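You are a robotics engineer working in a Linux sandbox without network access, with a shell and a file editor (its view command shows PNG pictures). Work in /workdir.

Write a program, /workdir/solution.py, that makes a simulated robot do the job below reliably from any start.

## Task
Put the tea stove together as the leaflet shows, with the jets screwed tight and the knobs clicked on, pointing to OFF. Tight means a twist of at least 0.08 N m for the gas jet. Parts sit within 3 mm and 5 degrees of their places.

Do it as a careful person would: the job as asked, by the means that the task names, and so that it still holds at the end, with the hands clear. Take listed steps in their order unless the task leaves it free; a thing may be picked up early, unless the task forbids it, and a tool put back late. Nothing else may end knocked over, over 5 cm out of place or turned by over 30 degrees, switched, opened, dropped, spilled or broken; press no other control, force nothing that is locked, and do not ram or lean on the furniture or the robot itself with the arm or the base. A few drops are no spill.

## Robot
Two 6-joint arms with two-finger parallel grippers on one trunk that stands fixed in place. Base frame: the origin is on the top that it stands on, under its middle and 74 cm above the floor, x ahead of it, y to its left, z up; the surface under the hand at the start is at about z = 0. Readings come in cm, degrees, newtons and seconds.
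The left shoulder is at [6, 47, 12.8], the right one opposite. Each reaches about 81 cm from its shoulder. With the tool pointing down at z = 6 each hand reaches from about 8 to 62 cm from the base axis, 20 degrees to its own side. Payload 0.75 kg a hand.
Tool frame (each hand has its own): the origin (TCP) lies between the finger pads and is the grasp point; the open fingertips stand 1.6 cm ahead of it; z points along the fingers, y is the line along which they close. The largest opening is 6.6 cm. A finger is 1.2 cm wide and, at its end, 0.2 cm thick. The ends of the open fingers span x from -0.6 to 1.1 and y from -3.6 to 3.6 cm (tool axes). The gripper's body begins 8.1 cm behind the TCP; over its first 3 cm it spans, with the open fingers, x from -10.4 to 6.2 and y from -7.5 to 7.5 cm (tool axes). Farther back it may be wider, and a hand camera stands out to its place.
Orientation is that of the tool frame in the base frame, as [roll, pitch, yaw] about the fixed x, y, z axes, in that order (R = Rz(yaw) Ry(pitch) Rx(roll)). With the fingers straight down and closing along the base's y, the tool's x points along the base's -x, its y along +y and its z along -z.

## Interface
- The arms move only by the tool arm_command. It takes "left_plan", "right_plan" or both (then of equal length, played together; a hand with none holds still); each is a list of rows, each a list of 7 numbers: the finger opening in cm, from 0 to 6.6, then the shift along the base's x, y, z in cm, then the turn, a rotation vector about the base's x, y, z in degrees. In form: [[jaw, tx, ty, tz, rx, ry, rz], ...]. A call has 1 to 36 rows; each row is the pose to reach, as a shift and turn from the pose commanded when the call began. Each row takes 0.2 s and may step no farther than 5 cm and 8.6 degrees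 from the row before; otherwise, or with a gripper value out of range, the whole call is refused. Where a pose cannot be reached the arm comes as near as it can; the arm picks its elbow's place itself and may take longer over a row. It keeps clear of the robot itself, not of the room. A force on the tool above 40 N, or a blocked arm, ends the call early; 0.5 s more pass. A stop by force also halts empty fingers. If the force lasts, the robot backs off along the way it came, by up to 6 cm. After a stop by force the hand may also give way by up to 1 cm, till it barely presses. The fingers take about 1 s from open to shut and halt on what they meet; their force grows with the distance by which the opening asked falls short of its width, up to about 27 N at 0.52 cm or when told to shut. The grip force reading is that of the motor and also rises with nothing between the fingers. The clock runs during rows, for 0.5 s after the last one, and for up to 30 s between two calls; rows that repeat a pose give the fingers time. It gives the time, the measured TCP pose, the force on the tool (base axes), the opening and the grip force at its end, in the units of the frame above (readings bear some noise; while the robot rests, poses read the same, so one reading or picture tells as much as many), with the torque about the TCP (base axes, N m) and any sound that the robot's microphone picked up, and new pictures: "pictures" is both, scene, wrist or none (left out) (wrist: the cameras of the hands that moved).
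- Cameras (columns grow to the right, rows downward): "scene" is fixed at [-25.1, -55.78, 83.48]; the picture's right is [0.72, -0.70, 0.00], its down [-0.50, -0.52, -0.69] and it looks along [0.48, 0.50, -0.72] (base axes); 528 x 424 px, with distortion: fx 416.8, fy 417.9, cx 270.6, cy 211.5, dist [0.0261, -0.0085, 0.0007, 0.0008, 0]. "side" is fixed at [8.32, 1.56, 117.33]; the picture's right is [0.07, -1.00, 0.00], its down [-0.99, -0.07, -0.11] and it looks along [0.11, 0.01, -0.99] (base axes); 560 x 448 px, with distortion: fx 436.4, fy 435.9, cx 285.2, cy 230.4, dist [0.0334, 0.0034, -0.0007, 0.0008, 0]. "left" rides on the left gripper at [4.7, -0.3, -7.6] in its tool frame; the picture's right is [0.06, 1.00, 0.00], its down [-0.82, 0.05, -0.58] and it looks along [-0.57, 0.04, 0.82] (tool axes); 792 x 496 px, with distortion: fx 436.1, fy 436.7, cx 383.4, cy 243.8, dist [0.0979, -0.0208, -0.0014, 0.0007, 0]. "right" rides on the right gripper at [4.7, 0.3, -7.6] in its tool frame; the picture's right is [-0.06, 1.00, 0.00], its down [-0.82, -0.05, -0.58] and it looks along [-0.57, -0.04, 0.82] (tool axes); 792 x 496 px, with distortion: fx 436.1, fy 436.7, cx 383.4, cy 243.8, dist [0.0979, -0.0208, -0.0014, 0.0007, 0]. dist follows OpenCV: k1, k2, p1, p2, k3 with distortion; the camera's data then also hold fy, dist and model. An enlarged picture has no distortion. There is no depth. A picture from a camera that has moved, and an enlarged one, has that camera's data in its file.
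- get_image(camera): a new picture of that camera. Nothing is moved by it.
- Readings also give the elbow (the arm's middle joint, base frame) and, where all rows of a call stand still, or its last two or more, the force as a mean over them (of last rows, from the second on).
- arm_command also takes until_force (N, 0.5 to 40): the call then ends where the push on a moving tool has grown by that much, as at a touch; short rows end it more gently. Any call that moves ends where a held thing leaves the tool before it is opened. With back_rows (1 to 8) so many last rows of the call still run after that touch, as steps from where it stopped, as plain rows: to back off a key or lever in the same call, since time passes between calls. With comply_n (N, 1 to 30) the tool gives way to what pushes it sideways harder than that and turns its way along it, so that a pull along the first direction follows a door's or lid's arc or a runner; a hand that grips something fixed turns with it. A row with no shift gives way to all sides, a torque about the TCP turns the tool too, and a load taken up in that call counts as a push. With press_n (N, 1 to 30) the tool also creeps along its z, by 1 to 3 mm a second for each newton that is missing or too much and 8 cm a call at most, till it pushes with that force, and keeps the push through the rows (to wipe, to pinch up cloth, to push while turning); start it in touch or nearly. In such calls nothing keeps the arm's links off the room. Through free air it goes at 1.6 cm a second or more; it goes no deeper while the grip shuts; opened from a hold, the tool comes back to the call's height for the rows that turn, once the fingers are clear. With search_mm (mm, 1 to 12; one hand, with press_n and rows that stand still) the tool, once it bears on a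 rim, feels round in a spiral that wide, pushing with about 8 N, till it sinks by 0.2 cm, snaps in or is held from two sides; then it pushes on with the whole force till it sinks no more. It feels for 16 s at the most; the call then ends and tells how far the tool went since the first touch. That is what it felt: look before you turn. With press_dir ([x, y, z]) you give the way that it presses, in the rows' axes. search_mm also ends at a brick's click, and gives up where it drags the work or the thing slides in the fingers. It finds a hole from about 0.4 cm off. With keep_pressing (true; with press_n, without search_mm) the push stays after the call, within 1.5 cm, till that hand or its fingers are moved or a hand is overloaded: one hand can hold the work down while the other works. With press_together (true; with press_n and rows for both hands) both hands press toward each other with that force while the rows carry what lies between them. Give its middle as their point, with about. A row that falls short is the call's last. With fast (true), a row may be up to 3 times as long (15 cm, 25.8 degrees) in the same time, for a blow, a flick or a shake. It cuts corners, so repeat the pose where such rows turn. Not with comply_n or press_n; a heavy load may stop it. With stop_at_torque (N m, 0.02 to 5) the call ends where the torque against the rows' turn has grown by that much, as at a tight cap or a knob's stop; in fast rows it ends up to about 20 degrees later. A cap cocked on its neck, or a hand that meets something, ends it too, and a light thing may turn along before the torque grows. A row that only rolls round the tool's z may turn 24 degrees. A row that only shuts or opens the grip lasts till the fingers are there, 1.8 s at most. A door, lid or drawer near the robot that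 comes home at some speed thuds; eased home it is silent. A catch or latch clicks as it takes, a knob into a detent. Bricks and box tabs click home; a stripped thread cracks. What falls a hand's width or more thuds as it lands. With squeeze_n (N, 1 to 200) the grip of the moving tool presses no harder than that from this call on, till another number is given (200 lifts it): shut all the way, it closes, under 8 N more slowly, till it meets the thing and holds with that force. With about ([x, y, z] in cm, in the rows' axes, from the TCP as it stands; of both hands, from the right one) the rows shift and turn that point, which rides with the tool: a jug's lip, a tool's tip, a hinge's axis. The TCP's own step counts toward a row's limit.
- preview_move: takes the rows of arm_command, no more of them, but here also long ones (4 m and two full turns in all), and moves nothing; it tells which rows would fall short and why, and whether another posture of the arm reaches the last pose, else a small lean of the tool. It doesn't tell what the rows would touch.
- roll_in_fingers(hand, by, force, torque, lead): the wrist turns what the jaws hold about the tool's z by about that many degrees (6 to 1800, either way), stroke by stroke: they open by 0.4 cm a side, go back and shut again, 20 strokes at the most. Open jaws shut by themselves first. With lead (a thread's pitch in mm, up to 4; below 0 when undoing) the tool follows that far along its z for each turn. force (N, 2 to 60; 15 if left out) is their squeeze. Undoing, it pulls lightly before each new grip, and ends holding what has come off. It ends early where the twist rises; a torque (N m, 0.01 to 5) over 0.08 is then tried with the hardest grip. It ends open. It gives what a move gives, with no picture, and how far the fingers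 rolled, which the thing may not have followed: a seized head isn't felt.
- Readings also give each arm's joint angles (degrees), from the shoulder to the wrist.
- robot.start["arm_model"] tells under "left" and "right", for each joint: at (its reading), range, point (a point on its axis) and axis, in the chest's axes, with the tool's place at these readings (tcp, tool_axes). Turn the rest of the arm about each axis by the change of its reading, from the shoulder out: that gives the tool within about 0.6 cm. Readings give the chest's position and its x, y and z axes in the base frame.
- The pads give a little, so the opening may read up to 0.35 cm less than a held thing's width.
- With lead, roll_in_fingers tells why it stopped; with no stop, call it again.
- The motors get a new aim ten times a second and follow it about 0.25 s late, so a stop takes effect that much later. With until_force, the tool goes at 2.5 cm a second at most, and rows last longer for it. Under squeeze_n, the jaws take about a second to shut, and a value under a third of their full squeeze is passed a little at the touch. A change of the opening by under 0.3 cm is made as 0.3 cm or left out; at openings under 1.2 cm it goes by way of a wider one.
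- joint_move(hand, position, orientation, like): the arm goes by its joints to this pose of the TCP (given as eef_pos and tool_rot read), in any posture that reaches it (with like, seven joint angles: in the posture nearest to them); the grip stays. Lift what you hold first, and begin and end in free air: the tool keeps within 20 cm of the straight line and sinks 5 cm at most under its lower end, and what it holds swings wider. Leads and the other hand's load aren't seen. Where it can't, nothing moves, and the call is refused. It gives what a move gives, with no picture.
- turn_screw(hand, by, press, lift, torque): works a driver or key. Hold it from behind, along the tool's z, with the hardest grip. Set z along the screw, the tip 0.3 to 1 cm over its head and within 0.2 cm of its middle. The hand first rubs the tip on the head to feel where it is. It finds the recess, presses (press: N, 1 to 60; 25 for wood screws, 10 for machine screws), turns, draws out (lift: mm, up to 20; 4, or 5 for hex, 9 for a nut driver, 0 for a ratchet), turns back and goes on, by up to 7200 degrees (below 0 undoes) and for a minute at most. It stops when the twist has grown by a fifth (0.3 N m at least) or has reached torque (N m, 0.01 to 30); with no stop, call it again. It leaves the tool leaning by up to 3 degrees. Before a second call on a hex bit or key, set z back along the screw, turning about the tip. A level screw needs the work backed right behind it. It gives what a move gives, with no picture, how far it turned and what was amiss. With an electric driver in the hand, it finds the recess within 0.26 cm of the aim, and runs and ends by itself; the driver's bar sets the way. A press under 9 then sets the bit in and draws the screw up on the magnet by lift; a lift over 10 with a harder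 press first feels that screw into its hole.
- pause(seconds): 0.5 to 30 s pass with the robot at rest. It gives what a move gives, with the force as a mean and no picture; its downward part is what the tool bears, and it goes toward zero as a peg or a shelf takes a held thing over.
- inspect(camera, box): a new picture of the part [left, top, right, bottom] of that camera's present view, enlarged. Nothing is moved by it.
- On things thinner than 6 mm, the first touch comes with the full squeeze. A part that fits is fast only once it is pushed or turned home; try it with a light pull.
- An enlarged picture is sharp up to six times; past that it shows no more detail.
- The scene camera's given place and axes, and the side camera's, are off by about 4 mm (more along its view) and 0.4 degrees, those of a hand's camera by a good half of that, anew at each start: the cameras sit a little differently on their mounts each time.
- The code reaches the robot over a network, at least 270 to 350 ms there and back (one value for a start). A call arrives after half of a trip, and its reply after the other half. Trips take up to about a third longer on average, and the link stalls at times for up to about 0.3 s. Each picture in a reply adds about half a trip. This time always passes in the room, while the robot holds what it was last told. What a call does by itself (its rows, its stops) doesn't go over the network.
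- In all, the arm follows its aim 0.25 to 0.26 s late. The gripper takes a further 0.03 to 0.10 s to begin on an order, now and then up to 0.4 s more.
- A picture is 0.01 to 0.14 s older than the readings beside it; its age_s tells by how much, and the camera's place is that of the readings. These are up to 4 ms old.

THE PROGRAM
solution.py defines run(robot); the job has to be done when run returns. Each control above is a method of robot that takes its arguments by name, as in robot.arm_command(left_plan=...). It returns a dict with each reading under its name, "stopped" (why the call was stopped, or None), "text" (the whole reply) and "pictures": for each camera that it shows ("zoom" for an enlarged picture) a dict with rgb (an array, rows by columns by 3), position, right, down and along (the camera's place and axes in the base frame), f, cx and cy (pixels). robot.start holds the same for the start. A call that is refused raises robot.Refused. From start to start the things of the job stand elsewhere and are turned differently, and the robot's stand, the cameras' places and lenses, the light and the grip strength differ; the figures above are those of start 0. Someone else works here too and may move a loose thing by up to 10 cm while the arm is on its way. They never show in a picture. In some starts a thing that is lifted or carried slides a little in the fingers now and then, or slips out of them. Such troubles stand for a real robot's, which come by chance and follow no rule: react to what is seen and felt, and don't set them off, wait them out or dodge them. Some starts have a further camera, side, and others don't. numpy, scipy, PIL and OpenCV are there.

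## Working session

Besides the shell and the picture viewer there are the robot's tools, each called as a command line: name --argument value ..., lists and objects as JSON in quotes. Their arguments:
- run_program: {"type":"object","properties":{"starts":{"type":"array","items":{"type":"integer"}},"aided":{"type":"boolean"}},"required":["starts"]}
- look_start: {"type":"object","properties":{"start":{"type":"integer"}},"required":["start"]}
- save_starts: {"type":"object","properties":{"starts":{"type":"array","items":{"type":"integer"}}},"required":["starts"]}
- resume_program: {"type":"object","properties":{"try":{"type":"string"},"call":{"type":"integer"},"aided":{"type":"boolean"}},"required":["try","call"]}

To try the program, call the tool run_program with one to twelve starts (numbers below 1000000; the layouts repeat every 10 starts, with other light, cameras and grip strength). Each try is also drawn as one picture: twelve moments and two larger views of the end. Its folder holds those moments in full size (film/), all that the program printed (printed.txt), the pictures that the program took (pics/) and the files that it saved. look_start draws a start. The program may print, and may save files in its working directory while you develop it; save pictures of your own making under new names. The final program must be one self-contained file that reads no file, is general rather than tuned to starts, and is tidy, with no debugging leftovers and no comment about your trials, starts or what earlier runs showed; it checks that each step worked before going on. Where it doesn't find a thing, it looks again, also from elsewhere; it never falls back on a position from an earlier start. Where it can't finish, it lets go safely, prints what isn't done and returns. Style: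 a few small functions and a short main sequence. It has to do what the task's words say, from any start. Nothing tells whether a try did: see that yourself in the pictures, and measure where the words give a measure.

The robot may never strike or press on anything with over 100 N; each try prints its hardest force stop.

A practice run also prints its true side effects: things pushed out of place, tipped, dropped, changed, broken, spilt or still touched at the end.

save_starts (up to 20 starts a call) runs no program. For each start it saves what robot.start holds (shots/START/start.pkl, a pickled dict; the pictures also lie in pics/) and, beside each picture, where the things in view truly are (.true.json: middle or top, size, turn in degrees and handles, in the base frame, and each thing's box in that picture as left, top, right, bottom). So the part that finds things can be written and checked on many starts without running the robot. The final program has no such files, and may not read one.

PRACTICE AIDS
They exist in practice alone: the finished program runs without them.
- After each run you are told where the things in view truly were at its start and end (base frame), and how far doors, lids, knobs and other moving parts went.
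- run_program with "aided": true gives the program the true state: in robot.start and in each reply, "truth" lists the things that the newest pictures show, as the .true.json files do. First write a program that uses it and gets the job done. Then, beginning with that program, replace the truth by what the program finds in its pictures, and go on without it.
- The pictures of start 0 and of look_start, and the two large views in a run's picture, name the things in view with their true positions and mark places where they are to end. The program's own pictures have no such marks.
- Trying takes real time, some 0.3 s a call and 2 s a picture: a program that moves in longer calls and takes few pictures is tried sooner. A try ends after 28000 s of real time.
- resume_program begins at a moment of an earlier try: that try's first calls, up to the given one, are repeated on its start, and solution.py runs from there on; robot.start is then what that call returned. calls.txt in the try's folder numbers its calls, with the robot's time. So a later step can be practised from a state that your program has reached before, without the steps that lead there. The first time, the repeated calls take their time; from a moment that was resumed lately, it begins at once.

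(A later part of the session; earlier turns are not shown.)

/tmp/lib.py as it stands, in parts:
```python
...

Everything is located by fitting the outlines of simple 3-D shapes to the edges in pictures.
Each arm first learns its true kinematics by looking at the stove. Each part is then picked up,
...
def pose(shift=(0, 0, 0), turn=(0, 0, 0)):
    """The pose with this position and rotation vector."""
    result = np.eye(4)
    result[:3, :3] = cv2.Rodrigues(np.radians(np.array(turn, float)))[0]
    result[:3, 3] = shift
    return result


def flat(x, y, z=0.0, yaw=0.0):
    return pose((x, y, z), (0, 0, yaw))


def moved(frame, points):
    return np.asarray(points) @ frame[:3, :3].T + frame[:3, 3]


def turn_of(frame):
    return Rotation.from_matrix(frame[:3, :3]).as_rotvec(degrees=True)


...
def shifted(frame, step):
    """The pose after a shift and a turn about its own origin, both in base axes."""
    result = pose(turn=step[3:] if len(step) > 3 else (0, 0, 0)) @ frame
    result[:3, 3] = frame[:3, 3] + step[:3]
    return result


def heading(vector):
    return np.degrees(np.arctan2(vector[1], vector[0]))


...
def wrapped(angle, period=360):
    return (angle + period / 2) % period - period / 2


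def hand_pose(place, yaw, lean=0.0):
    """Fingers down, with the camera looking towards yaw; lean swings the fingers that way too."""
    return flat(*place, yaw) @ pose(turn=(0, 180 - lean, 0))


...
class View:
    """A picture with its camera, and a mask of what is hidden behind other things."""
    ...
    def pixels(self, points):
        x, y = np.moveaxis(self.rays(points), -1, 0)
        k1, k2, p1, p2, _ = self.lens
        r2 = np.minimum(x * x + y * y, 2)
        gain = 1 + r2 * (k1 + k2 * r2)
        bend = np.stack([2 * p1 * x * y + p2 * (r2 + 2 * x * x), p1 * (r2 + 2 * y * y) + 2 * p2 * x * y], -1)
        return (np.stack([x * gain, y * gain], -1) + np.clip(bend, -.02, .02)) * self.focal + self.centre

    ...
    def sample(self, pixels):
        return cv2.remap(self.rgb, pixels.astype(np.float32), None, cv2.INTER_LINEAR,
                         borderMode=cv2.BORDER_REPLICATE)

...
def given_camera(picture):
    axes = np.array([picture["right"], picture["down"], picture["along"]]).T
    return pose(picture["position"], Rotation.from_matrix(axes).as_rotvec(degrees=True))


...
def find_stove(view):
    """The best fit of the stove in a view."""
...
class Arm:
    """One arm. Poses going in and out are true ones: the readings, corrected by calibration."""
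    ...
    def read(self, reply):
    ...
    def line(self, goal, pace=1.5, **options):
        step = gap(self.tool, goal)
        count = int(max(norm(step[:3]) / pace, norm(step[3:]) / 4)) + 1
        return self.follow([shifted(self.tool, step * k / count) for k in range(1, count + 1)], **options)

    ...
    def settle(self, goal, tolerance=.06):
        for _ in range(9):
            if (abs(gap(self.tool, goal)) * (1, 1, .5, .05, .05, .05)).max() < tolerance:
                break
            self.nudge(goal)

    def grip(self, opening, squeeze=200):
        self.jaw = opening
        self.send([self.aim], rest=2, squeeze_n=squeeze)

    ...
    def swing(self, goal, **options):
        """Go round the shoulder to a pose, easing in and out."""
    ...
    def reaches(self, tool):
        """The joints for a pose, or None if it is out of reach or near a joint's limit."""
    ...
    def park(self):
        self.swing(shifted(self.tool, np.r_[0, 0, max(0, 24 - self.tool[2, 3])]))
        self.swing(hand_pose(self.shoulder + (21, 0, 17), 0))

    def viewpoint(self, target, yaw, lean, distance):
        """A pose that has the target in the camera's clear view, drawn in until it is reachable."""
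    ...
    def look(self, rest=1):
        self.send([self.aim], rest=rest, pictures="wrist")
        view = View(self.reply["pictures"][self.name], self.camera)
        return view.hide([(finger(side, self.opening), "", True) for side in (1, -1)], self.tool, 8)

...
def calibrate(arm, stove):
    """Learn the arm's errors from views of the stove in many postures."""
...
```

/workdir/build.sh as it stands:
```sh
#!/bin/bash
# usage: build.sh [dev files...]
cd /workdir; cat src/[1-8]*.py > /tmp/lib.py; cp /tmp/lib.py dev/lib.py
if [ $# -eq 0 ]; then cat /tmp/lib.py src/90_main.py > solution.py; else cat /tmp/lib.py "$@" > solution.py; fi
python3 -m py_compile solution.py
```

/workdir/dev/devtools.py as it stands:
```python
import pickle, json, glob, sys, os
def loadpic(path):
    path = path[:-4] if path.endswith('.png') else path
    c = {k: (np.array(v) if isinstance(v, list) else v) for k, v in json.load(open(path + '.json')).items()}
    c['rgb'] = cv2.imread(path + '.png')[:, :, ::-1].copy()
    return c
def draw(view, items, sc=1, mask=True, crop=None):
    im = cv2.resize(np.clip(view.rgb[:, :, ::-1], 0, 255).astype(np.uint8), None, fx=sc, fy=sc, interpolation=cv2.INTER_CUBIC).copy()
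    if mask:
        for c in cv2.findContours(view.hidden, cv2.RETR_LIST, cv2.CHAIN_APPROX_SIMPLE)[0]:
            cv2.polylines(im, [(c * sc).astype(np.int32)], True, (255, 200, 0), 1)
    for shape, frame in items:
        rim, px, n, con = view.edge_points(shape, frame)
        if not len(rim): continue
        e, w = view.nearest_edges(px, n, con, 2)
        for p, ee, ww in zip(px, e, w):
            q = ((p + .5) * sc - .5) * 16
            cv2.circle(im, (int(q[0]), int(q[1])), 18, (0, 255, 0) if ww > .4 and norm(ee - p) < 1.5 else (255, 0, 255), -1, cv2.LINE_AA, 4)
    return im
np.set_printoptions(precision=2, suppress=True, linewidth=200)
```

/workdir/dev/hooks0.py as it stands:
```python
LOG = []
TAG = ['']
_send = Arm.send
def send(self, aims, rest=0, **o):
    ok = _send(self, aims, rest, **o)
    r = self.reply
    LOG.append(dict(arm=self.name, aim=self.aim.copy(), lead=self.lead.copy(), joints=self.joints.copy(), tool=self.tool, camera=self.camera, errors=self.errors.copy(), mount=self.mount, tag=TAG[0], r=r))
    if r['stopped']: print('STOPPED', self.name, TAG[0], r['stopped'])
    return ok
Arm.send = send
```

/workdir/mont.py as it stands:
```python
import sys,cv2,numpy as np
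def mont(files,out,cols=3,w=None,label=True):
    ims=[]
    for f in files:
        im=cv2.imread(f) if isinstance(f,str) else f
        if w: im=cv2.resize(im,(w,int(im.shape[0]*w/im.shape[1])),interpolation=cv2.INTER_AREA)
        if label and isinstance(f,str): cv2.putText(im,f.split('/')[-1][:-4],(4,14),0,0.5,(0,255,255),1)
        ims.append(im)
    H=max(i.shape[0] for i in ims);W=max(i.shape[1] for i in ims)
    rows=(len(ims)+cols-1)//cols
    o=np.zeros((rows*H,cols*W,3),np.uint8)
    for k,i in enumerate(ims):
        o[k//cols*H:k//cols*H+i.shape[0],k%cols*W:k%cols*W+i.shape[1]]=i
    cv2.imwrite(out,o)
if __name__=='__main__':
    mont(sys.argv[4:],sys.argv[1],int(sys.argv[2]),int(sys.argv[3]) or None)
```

```bash
cd /workdir/dev && cat > t6.py <<'E'
exec(open('lib.py').read()); exec(open('devtools.py').read())
D=pickle.load(open('../runs/008_start0/log.pkl','rb'))
print(D['stove'][:3,3],heading(D['stove'][:,0]))
L=D['log']
for p,l in zip(L,L[1:]):
    if l['tag']=='press' and l['r'][l['arm']+'_wrist_force'][2]>15 and p['r'][l['arm']+'_wrist_force'][2]<15: print(l['arm'],l['tool'][:3,3],l['r'][l['arm']+'_eef_pos'],l['opening'] if 0 else '')
for c,p in D['pics'].items():
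    f=find_stove(View(p)); print(c,f.pose[:3,3],turn_of(f.pose),f.quality)
E
python3 t6.py
cd /workdir; cat > dev/e6.py <<'E'
def zoom(robot, a, point, half):
    v = View(a.reply['pictures'][a.name], a.camera) if a.reply['pictures'] else a.look()
    u, w = v.pixels(np.array(point)); h = half * 436 / norm(point - a.camera[:3, 3])
    r = robot.inspect(camera=a.name, box=[int(max(0, u - h * 1.3)), int(max(0, w - h)), int(min(791, u + h * 1.3)), int(min(495, w + h))])
    Z.append(dict(tag=TAG[0], pic=r['pictures']['zoom'], camera=a.camera @ inv(given_camera(a.reply['pictures'][a.name])) @ given_camera(r['pictures']['zoom']), tools={b.name: (b.tool, b.opening) for b in ARMS}))
Z = []; ARMS = []
def run(robot):
    arms = [Arm(robot, n) for n in ('left', 'right')]; ARMS[:] = arms
    for a in arms: a.park()
    reps = {c: robot.get_image(camera=c) for c in ('side', 'scene')}
    pics = {c: r['pictures'][c] for c, r in reps.items()}
    things = reps['side']['truth']; things = things['things'] if isinstance(things, dict) else things
    fit = max((find_stove(View(p)) for p in pics.values()), key=lambda f: f.quality)
    stove = flat(*fit.pose[:2, 3], 0, heading(fit.pose[:, 0]))
    for a in arms:
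        TAG[0] = 'cal'; calibrate(a, stove); print(a.errors); a.park()
    def near(x, y): return min(things, key=lambda t: norm(np.subtract(t['centre'][:2], (x, y))))
    try:
        for a, b, todo in ((*arms, ((20, 30, 2.0), (54, 47, 1.1), (43, 52, 1.1), (33, 30, .9))), (*arms[::-1], ((17, -31, 1.1), (20, -44, 1.1)))):
            show = np.array([30, 3 * a.side, 21])
            for n, (x, y, tip) in enumerate(todo):
                t = near(x, y); c = np.array([*t['centre'][:2], 0]); name = t['name'].replace(' ', '_')
                yaw = heading(c - a.shoulder)
                if 'knob' in name: yaw += wrapped(t['yaw'] + 90 - yaw, 180)
                g = hand_pose(c + (0, 0, tip + 1.6), yaw) @ pose((-.35, 0, 0))
                TAG[0] = name + ' hover'; a.swing(shifted(g, np.r_[0, 0, 18])); a.line(shifted(g, np.r_[0, 0, 5])); a.look()
                TAG[0] = name + ' near'; a.line(shifted(g, np.r_[0, 0, 2])); a.settle(shifted(g, np.r_[0, 0, 2])); a.look()
                a.line(g, .5); a.settle(g, .1)
                TAG[0] = name + ' held'; a.grip(0); print(name, a.opening); a.line(shifted(g, np.r_[0, 0, 18])); a.look()
                yb = heading(show - b.shoulder)
                a.swing(hand_pose(show, yb - 180 * a.side))
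                if n == 0:
                    b.swing(b.viewpoint(show + (0, 0, 4), 0, 62, 34)); TAG[0] = 'hand'; b.look()
                    a.swing(hand_pose(show, yb - 90 * a.side)); b.look(); a.swing(hand_pose(show, yb - 180 * a.side))
                    b.swing(b.viewpoint(show - (0, 0, 1.6), 0, 70, 23))
                TAG[0] = name + ' front'; b.look(); zoom(robot, b, moved(a.tool, (.35, 0, 1.5)), 2.8)
                TAG[0] = name + ' side'; a.swing(hand_pose(show, yb - 90 * a.side)); zoom(robot, b, moved(a.tool, (.35, 0, 1.5)), 2.8)
                TAG[0] = name + ' under'; a.swing(hand_pose(show, yb - 180 * a.side, 40)); zoom(robot, b, moved(a.tool, (.35, 0, 1.5)), 2.8)
                TAG[0] = name + ' back'; a.swing(shifted(g, np.r_[0, 0, 18])); a.line(shifted(g, np.r_[0, 0, 1])); a.line(g, .3); a.grip(6.6); a.line(shifted(g, np.r_[0, 0, 18]))
            a.park(); b.park()
        a = arms[0]
        for name, target, views in (('slot', moved(stove, (-10, 0, 1)), ((50, 35, 24), (45, 45, 22))), ('jet', near(24, 14)['centre'], ((0, 0, 16), (0, 30, 18))), ('pan', near(19, 0)['centre'], ((0, 0, 24), (-30, 25, 24))),
                                    ('support', near(49, 32)['centre'], ((0, 0, 26), (0, 35, 26))), ('collar', moved(stove, (2.4, 8.5, 6)), ((0, 0, 16), (0, 35, 20)))):
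            for v in views:
                g = a.viewpoint(np.array(target), *v)
                if g is None: print('no', name, v); continue
                TAG[0] = name; a.swing(g); a.look(); zoom(robot, a, np.array(target), {'jet': 2, 'collar': 2.2, 'slot': 4.5}.get(name, 8))
            a.line(shifted(a.tool, np.r_[0, 0, 10]))
        a.park()
    finally:
        pickle.dump(dict(log=LOG, stove=stove, pics=pics, start=robot.start, Z=Z, things=things), open('log.pkl', 'wb'))
E
./build.sh dev/devtools.py dev/hooks0.py dev/e6.py
```

```text
[34.68  0.32  0.  ] -0.008653909152583376
left [39.96 50.03  2.03] [39.71, 49.48, 1.7] 
left [39.98 49.92  2.03] [39.73, 49.36, 1.71] 
left [39.96 49.94  2.05] [39.71, 49.37, 1.73] 
left [39.95 49.94  2.04] [39.7, 49.37, 1.73] 
left [17.97 34.97  2.1 ] [17.97, 34.06, 1.54] 
left [17.92 34.87  2.11] [17.92, 33.98, 1.55] 
right [ 39.9  -47.98   1.87] [39.87, -48.18, 1.61] 
right [ 39.91 -47.87   1.87] [39.88, -48.08, 1.61] 
right [ 39.9  -47.88   1.87] [39.87, -48.09, 1.61] 
right [ 15.99 -28.08   1.92] [15.47, -28.47, 1.88] 
right [ 15.94 -28.04   1.91] [15.42, -28.43, 1.87] 
right [ 15.91 -28.02   1.9 ] [15.39, -28.41, 1.86] 
right [ 15.91 -28.03   1.9 ] [15.39, -28.42, 1.86] 
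side [35.12  0.4   0.39] [ 0.05 -0.14 -0.25] 0.9593887859450447
scene [34.68  0.32  0.46] [-0.17 -0.35 -0.01] 0.9990504524924539
```

run_program --starts '[1]' --aided true

```text
start 1: the program crashed; ended at 175 s after 65 calls; force stops 0; side effects: stove cup large is still touched; picture: runs/012_start1/film.png
truly, at the start (base frame, cm): pan support middle [49.2, 31.7, 3.3], turned 128.0 degrees; mixer cup middle [20.2, 30.1, 1.5], turned 53.0 degrees; large flame crown middle [16.6, -31.2, 1.0], turned 156.0 degrees; large burner cap middle [53.6, 46.7, 0.9], turned -110.0 degrees; pan support middle [36.7, -29.4, 3.3], turned 100.0 degrees; mixer cup middle [34.6, -46.8, 1.5], turned -84.0 degrees; small flame crown middle [42.9, 52.3, 1.0], turned 62.0 degrees; small burner cap middle [20.3, -44.0, 0.9], turned 3.0 degrees; spill pan middle [19.0, -0.4, 1.3], turned -79.0 degrees; gas jet middle [23.7, 13.5, 0.8], turned -168.0 degrees; gas knob middle [33.2, 30.1, 1.3], turned -54.0 degrees; gas jet middle [54.4, -15.6, 0.8], turned -73.0 degrees; gas knob middle [19.7, -14.6, 1.3], turned -42.0 degrees
truly, at the end (base frame, cm): pan support middle [49.2, 31.7, 3.3], turned 128.0 degrees; mixer cup middle [29.7, 3.5, 18.1], turned -17.0 degrees; large flame crown middle [16.6, -31.2, 1.0], turned 156.0 degrees; large burner cap middle [53.6, 46.7, 0.9], turned -110.0 degrees; pan support middle [36.7, -29.4, 3.3], turned 100.0 degrees; mixer cup middle [34.6, -46.8, 1.5], turned -84.0 degrees; small flame crown middle [42.9, 52.3, 1.0], turned 62.0 degrees; small burner cap middle [20.3, -44.0, 0.9], turned 3.0 degrees; spill pan middle [19.0, -0.4, 1.3], turned -79.0 degrees; gas jet middle [23.7, 13.5, 0.8], turned -168.0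 degrees; gas knob middle [33.2, 30.1, 1.3], turned -54.0 degrees; gas jet middle [54.4, -15.6, 0.8], turned -73.0 degrees; gas knob middle [19.7, -14.6, 1.3], turned -42.0 degrees; leaflet middle [73.3, 6.8, 13.3], turned -82.0 degrees
[ 0.45  0.33  0.56 -2.89  0.79 -3.24  0.09  0.08 -0.11 -0.07 -0.11 -0.07  0.33 -0.38  0.25  0.06 -0.47 -0.34]
[ 0.04 -0.23  0.1  -1.41  1.35 -0.91  0.12 -0.02  0.   -0.07  0.23  0.13  0.33  0.07  0.12 -0.11  0.15  0.28]
mixer_cup 4.62
Traceback (most recent call last):
  File "solution.py", line 606, in run
    b.swing(b.viewpoint(show - (0, 0, 1.6), 0, 70, 23))
    ~~~~~~~^^^^^^^^^^^^^^^^^^^^^^^^^^^^^^^^^^^^^^^^^^^^
  File "solution.py", line 458, in swing
    start, end = self.polar(self.tool), self.polar(goal)
                                        ~~~~~~~~~~^^^^^^
  File "solution.py", line 446, in polar
    out = tool[:2, 3] - self.shoulder[:2]
          ~~~~^^^^^^^
TypeError: 'NoneType' object is not subscriptable
```

```bash
cd /workdir && python3 mont.py v/m.png 3 660 $(ls runs/012_start1/pics/*.png | tail -5) runs/012_start1/film/$(ls runs/012_start1/film | tail -1); cd dev; cat > t6.py <<'E'
exec(open('lib.py').read()); exec(open('devtools.py').read())
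D=pickle.load(open('../runs/012_start1/log.pkl','rb'))
for l in D['log'][-18:]: print(l['arm'],l['tag'],l['tool'][:3,3],l['joints'])
print(D['stove'][:3,3])
E
python3 t6.py
```

```text
right cal [ 26.81 -46.68  30.55] [ -0.07 -28.45 102.33   1.63 103.35   0.56]
left mixer_cup hover [20.25 29.85 21.63] [ 49.05 -27.16 118.35   3.52  87.34   3.43]
left mixer_cup hover [20.29 30.03  8.65] [ 49.39 -19.92 138.76   3.01  59.74   2.82]
left mixer_cup hover [20.27 30.04  8.6 ] [ 49.41 -19.91 138.86   3.01  59.63   2.83]
left mixer_cup near [20.35 29.84  5.77] [ 48.9  -15.69 141.68   4.02  52.66   2.21]
left mixer_cup near [20.43 29.82  5.5 ] [ 48.76 -15.15 141.83   4.06  51.98   2.  ]
left mixer_cup near [20.42 29.83  5.48] [ 48.75 -15.08 141.81   4.07  52.03   1.99]
left mixer_cup near [20.51 29.77  3.56] [ 49.22 -11.97 143.62   3.39  46.82   2.75]
left mixer_cup held [20.49 29.82  3.5 ] [ 49.39 -12.02 143.85   3.1   46.54   3.3 ]
left mixer_cup held [20.65 29.62 21.62] [ 48.83 -26.17 117.66   3.33  87.25   3.41]
left mixer_cup held [20.64 29.6  21.68] [ 48.79 -26.16 117.52   3.43  87.38   3.38]
left mixer_cup held [29.92  3.05 20.11] [ 60.72  29.55  52.38   3.24  97.65 -50.73]
right mixer_cup held [ 23.18 -23.23  30.27] [ 56.97 -43.81 126.25  -3.19  44.74   5.89]
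right mixer_cup held [ 19.45 -19.07  30.21] [ 67.87 -44.68 132.34  -7.38  29.7    9.78]
right hand [ 19.45 -19.07  30.2 ] [ 67.74 -44.68 132.37  -6.97  29.65   9.32]
left hand [29.95  2.87 21.62] [61.07 28.79 50.74  2.53 98.15 38.92]
right hand [ 19.43 -19.08  30.11] [ 67.82 -44.72 132.56  -7.16  29.52   9.49]
left hand [29.8   3.05 20.1 ] [ 60.48  30.17  51.39   4.17  98.83 -50.63]
[39.65  4.9   0.  ]
```

View /workdir/v/m.png

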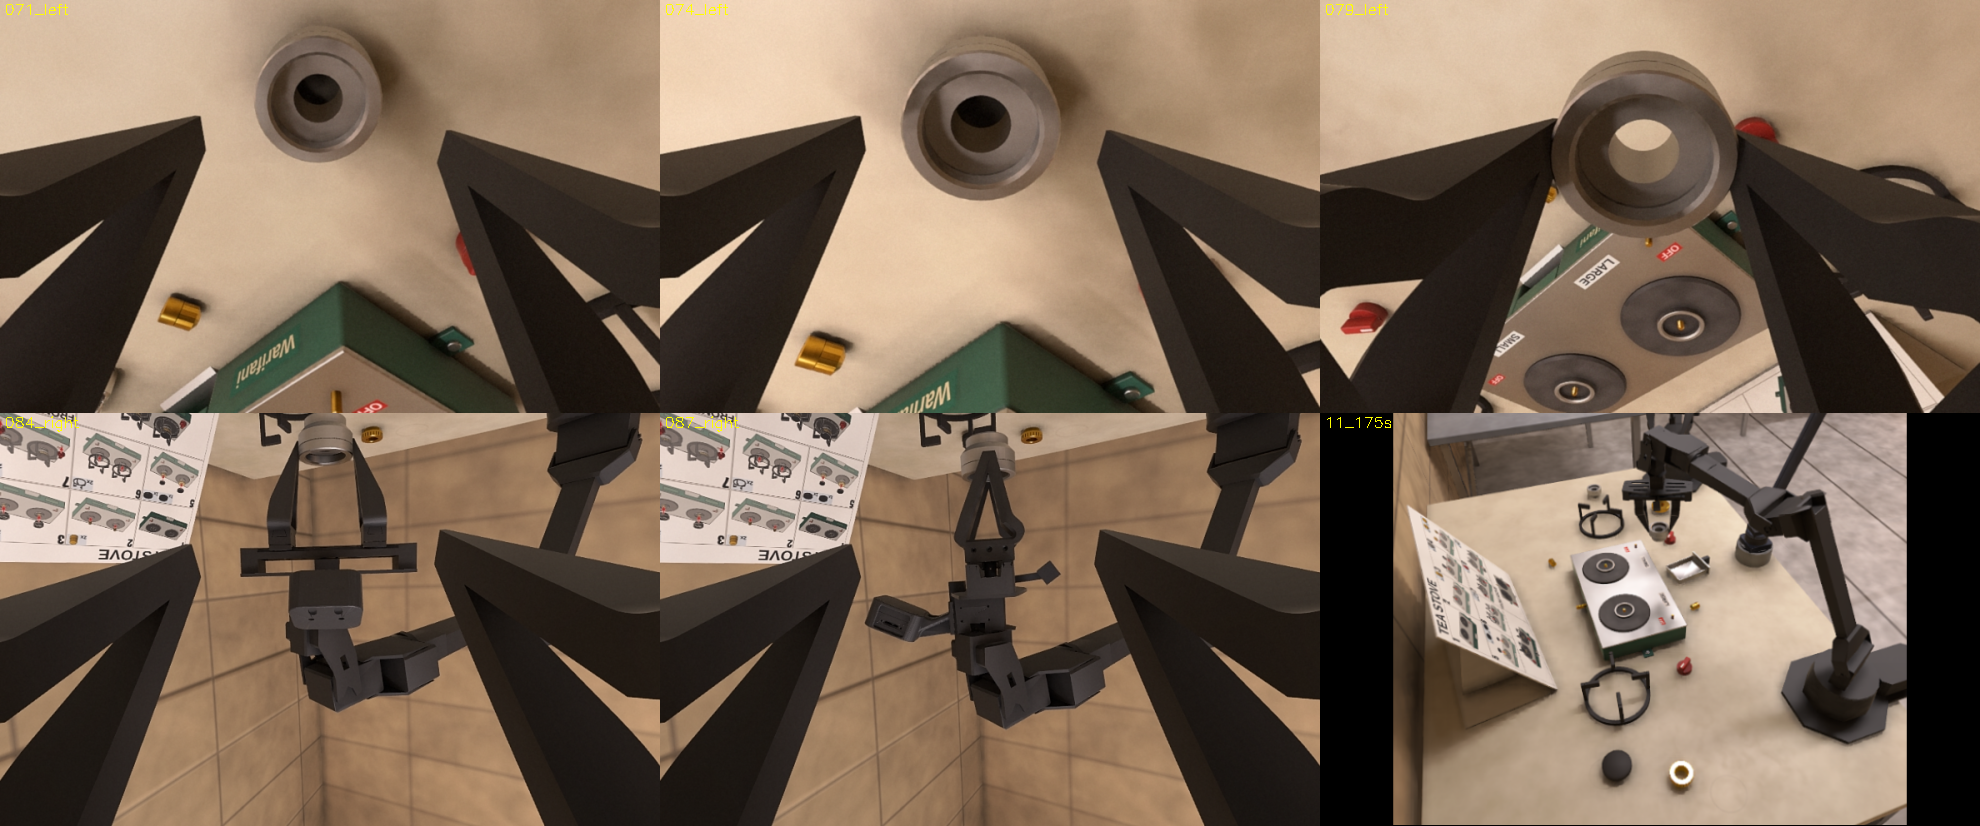

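```bash
cd /workdir/dev; cat >> devtools.py <<'E'
def rectify(view, frame, ax, ay, xs, ys, cell, grid=1):
    X, Y = np.meshgrid(np.arange(xs[0], xs[1], cell), np.arange(ys[0], ys[1], cell * np.sign(ys[1] - ys[0])))
    P = np.zeros(X.shape + (3,)); P[..., ax] = X; P[..., ay] = Y
    im = np.clip(view.sample(view.pixels(moved(frame, P)))[:, :, ::-1], 0, 255).astype(np.uint8).copy()
    o = im.copy()
    for x in np.arange(np.ceil(xs[0] / grid) * grid, xs[1], grid):
        u = int(round((x - xs[0]) / cell)); cv2.line(o, (u, 0), (u, 9999), (0, 255, 255), 1); cv2.putText(im, '%g' % x, (u, 12), 0, .4, (255, 255, 0)); cv2.putText(o, '%g' % x, (u, 12), 0, .4, (255, 255, 0))
    for y in np.arange(np.ceil(min(ys) / grid) * grid, max(ys), grid):
        u = int(round(abs(y - ys[0]) / cell)); cv2.line(o, (0, u), (9999, u), (0, 255, 255), 1); cv2.putText(im, '%g' % y, (0, u), 0, .4, (255, 255, 0)); cv2.putText(o, '%g' % y, (0, u), 0, .4, (255, 255, 0))
    return cv2.addWeighted(im, .7, o, .3, 0)
E
cat > t6.py <<'E'
exec(open('lib.py').read()); exec(open('devtools.py').read()); sys.path.insert(0,'..'); from mont import mont
D=pickle.load(open('../runs/012_start1/log.pkl','rb')); L=D['log']
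ims=[]
for k,ax in ((-4,1),(-2,0)):
    l=L[k]; t=[x for x in L[:k] if x['arm']=='left'][-1]['tool']
    v=View(l['r']['pictures']['right'],l['camera']); v.rgb=255*(v.rgb/255)**.6
    ims.append(rectify(v,t,ax,2,(-13,13),(-24,5),.035,2))
mont(ims,'../v/m.png',2)
E
python3 t6.py; cd ..; python3 - <<'E'
s=open('dev/e6.py').read()
s=s.replace("b.swing(b.viewpoint(show + (0, 0, 4), 0, 62, 34)); TAG[0] = 'hand'; b.look()\n                    a.swing(hand_pose(show, yb - 90 * a.side)); b.look(); a.swing(hand_pose(show, yb - 180 * a.side))\n                    b.swing(b.viewpoint(show - (0, 0, 1.6), 0, 70, 23))","b.swing(b.viewpoint(show - (0, 0, 2.6), 0, 60, 22))")
s=s.replace("show = np.array([30, 3 * a.side, 21])","show = np.array([31, 3 * a.side, 25])").replace("moved(a.tool, (.35, 0, 1.5)), 2.8","moved(a.tool, (.35, 0, 1.7)), 2.6")
s=s.replace("a.swing(hand_pose(show, yb - 180 * a.side))\n","a.swing(hand_pose(show, yb - 180 * a.side))\n",1)
open('dev/e6.py','w').write(s)
E
./build.sh dev/devtools.py dev/hooks0.py dev/e6.py; cd dev; python3 - <<'E'
exec(open('lib.py').read()); exec(open('devtools.py').read())
class R: start=pickle.load(open('../shots/1/start.pkl','rb'))
for n in('left','right'):
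    b=Arm(R,n); show=np.array([31,-3*b.side,25]); g=b.viewpoint(show-(0,0,2.6),0,60,22); print(g[:3,3],b.reaches(g),moved(g,b.mount[:3,3]))
    o=Arm(R,'left' if n=='right' else 'right'); yb=heading(show-b.shoulder); print(o.reaches(hand_pose(show,yb-180*o.side,40)))
E
```

```text
[24.89  9.04 26.75] [ 63.62 -19.13 121.33  -0.51  17.85   0.52] [20.58 16.87 26.4 ]
[ 46.61  17.64  70.97  38.02  78.37 -73.54]
[24.74 -8.93 26.69] [ 64.03 -19.06 121.4   -1.7   17.71   1.88] [ 20.5  -16.83  26.38]
[ 46.62  17.63  70.99  38.02  78.38 -73.55]
```

View /workdir/v/m.png

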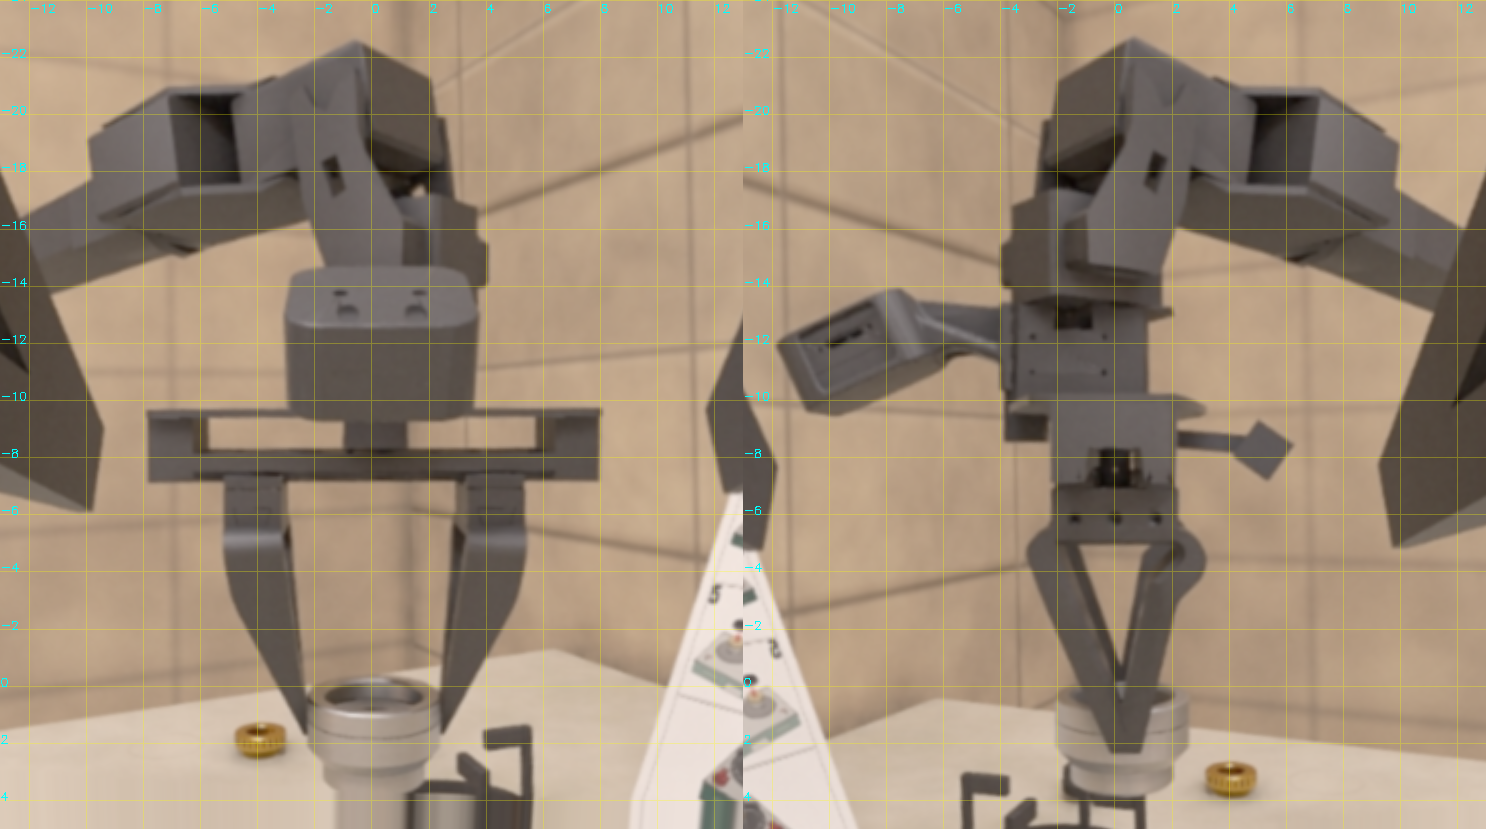

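run_program --starts '[1]' --aided true

```text
start 1: the program ran to its end; ended at 610 s after 262 calls; force stops 0; side effects: none; picture: runs/013_start1/film.png
truly, at the start (base frame, cm): pan support middle [49.2, 31.7, 3.3], turned 128.0 degrees; mixer cup middle [20.2, 30.1, 1.5], turned 53.0 degrees; large flame crown middle [16.6, -31.2, 1.0], turned 156.0 degrees; large burner cap middle [53.6, 46.7, 0.9], turned -110.0 degrees; pan support middle [36.7, -29.4, 3.3], turned 100.0 degrees; mixer cup middle [34.6, -46.8, 1.5], turned -84.0 degrees; small flame crown middle [42.9, 52.3, 1.0], turned 62.0 degrees; small burner cap middle [20.3, -44.0, 0.9], turned 3.0 degrees; spill pan middle [19.0, -0.4, 1.3], turned -79.0 degrees; gas jet middle [23.7, 13.5, 0.8], turned -168.0 degrees; gas knob middle [33.2, 30.1, 1.3], turned -54.0 degrees; gas jet middle [54.4, -15.6, 0.8], turned -73.0 degrees; gas knob middle [19.7, -14.6, 1.3], turned -42.0 degrees
truly, at the end (base frame, cm): pan support middle [49.2, 31.7, 3.3], turned 128.0 degrees; mixer cup middle [20.3, 30.3, 1.5], turned 46.0 degrees; large flame crown middle [16.6, -31.1, 1.0], turned 155.0 degrees; large burner cap middle [53.6, 47.0, 0.9], turned -110.0 degrees; pan support middle [36.7, -29.4, 3.3], turned 100.0 degrees; mixer cup middle [34.6, -46.8, 1.5], turned -84.0 degrees; small flame crown middle [42.9, 52.5, 1.0], turned 67.0 degrees; small burner cap middle [20.3, -43.9, 0.9], turned 0.0 degrees; spill pan middle [19.0, -0.4, 1.3], turned -79.0 degrees; gas jet middle [23.7, 13.5, 0.8], turned -168.0 degrees; gas knob middle [33.0, 30.2, 1.3], turned -54.0 degrees; gas jet middle [54.4, -15.6, 0.8], turned -73.0 degrees; gas knob middle [19.7, -14.6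, 1.3], turned -42.0 degrees
[ 0.41  0.33  0.59 -2.83  0.79 -3.24  0.07  0.08 -0.14 -0.06 -0.13 -0.08  0.36 -0.38  0.22  0.05 -0.52 -0.37]
[ 0.01 -0.15 -0.01 -1.39  1.4  -0.93  0.12 -0.01 -0.03 -0.09  0.25  0.14  0.32  0.08  0.1  -0.1   0.15  0.27]
mixer_cup 4.62
large_burner_cap 5.51
small_flame_crown 4.37
gas_knob 3.18
large_flame_crown 5.7
small_burner_cap 4.14
```

```bash
cd /workdir/dev; cat > t6.py <<'E'
exec(open('lib.py').read()); exec(open('devtools.py').read()); sys.path.insert(0,'..'); from mont import mont
D=pickle.load(open('../runs/013_start1/log.pkl','rb')); Z=D['Z']
ims=[];ims2=[];ims3=[]
for z in Z:
    v=View(z['pic'],z['camera']); v.rgb=255*(v.rgb/255)**.7
    if z['tag'].endswith(('front','side')):
        h='right' if z['tag'].startswith(('large_flame','small_burner')) else 'left'
        t=z['tools'][h][0]
        im=rectify(v,t@pose((.35,0,0)),1 if 'front' in z['tag'] else 0,2,(-3.2,3.2),(-.3,4.0),.01,.5)
        (ims if 'front' in z['tag'] else ims2).append(im)
    else: ims3.append(np.clip(v.rgb[::-1,::-1,::-1],0,255).astype(np.uint8))
mont(ims+ims2,'../v/m.png',3); mont(ims3,'../v/m2.png',4,490); print([z['tag'] for z in Z][18:])
E
python3 t6.py
```

```text
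['slot', 'slot', 'jet', 'jet', 'pan', 'pan', 'support', 'support', 'collar', 'collar']
```

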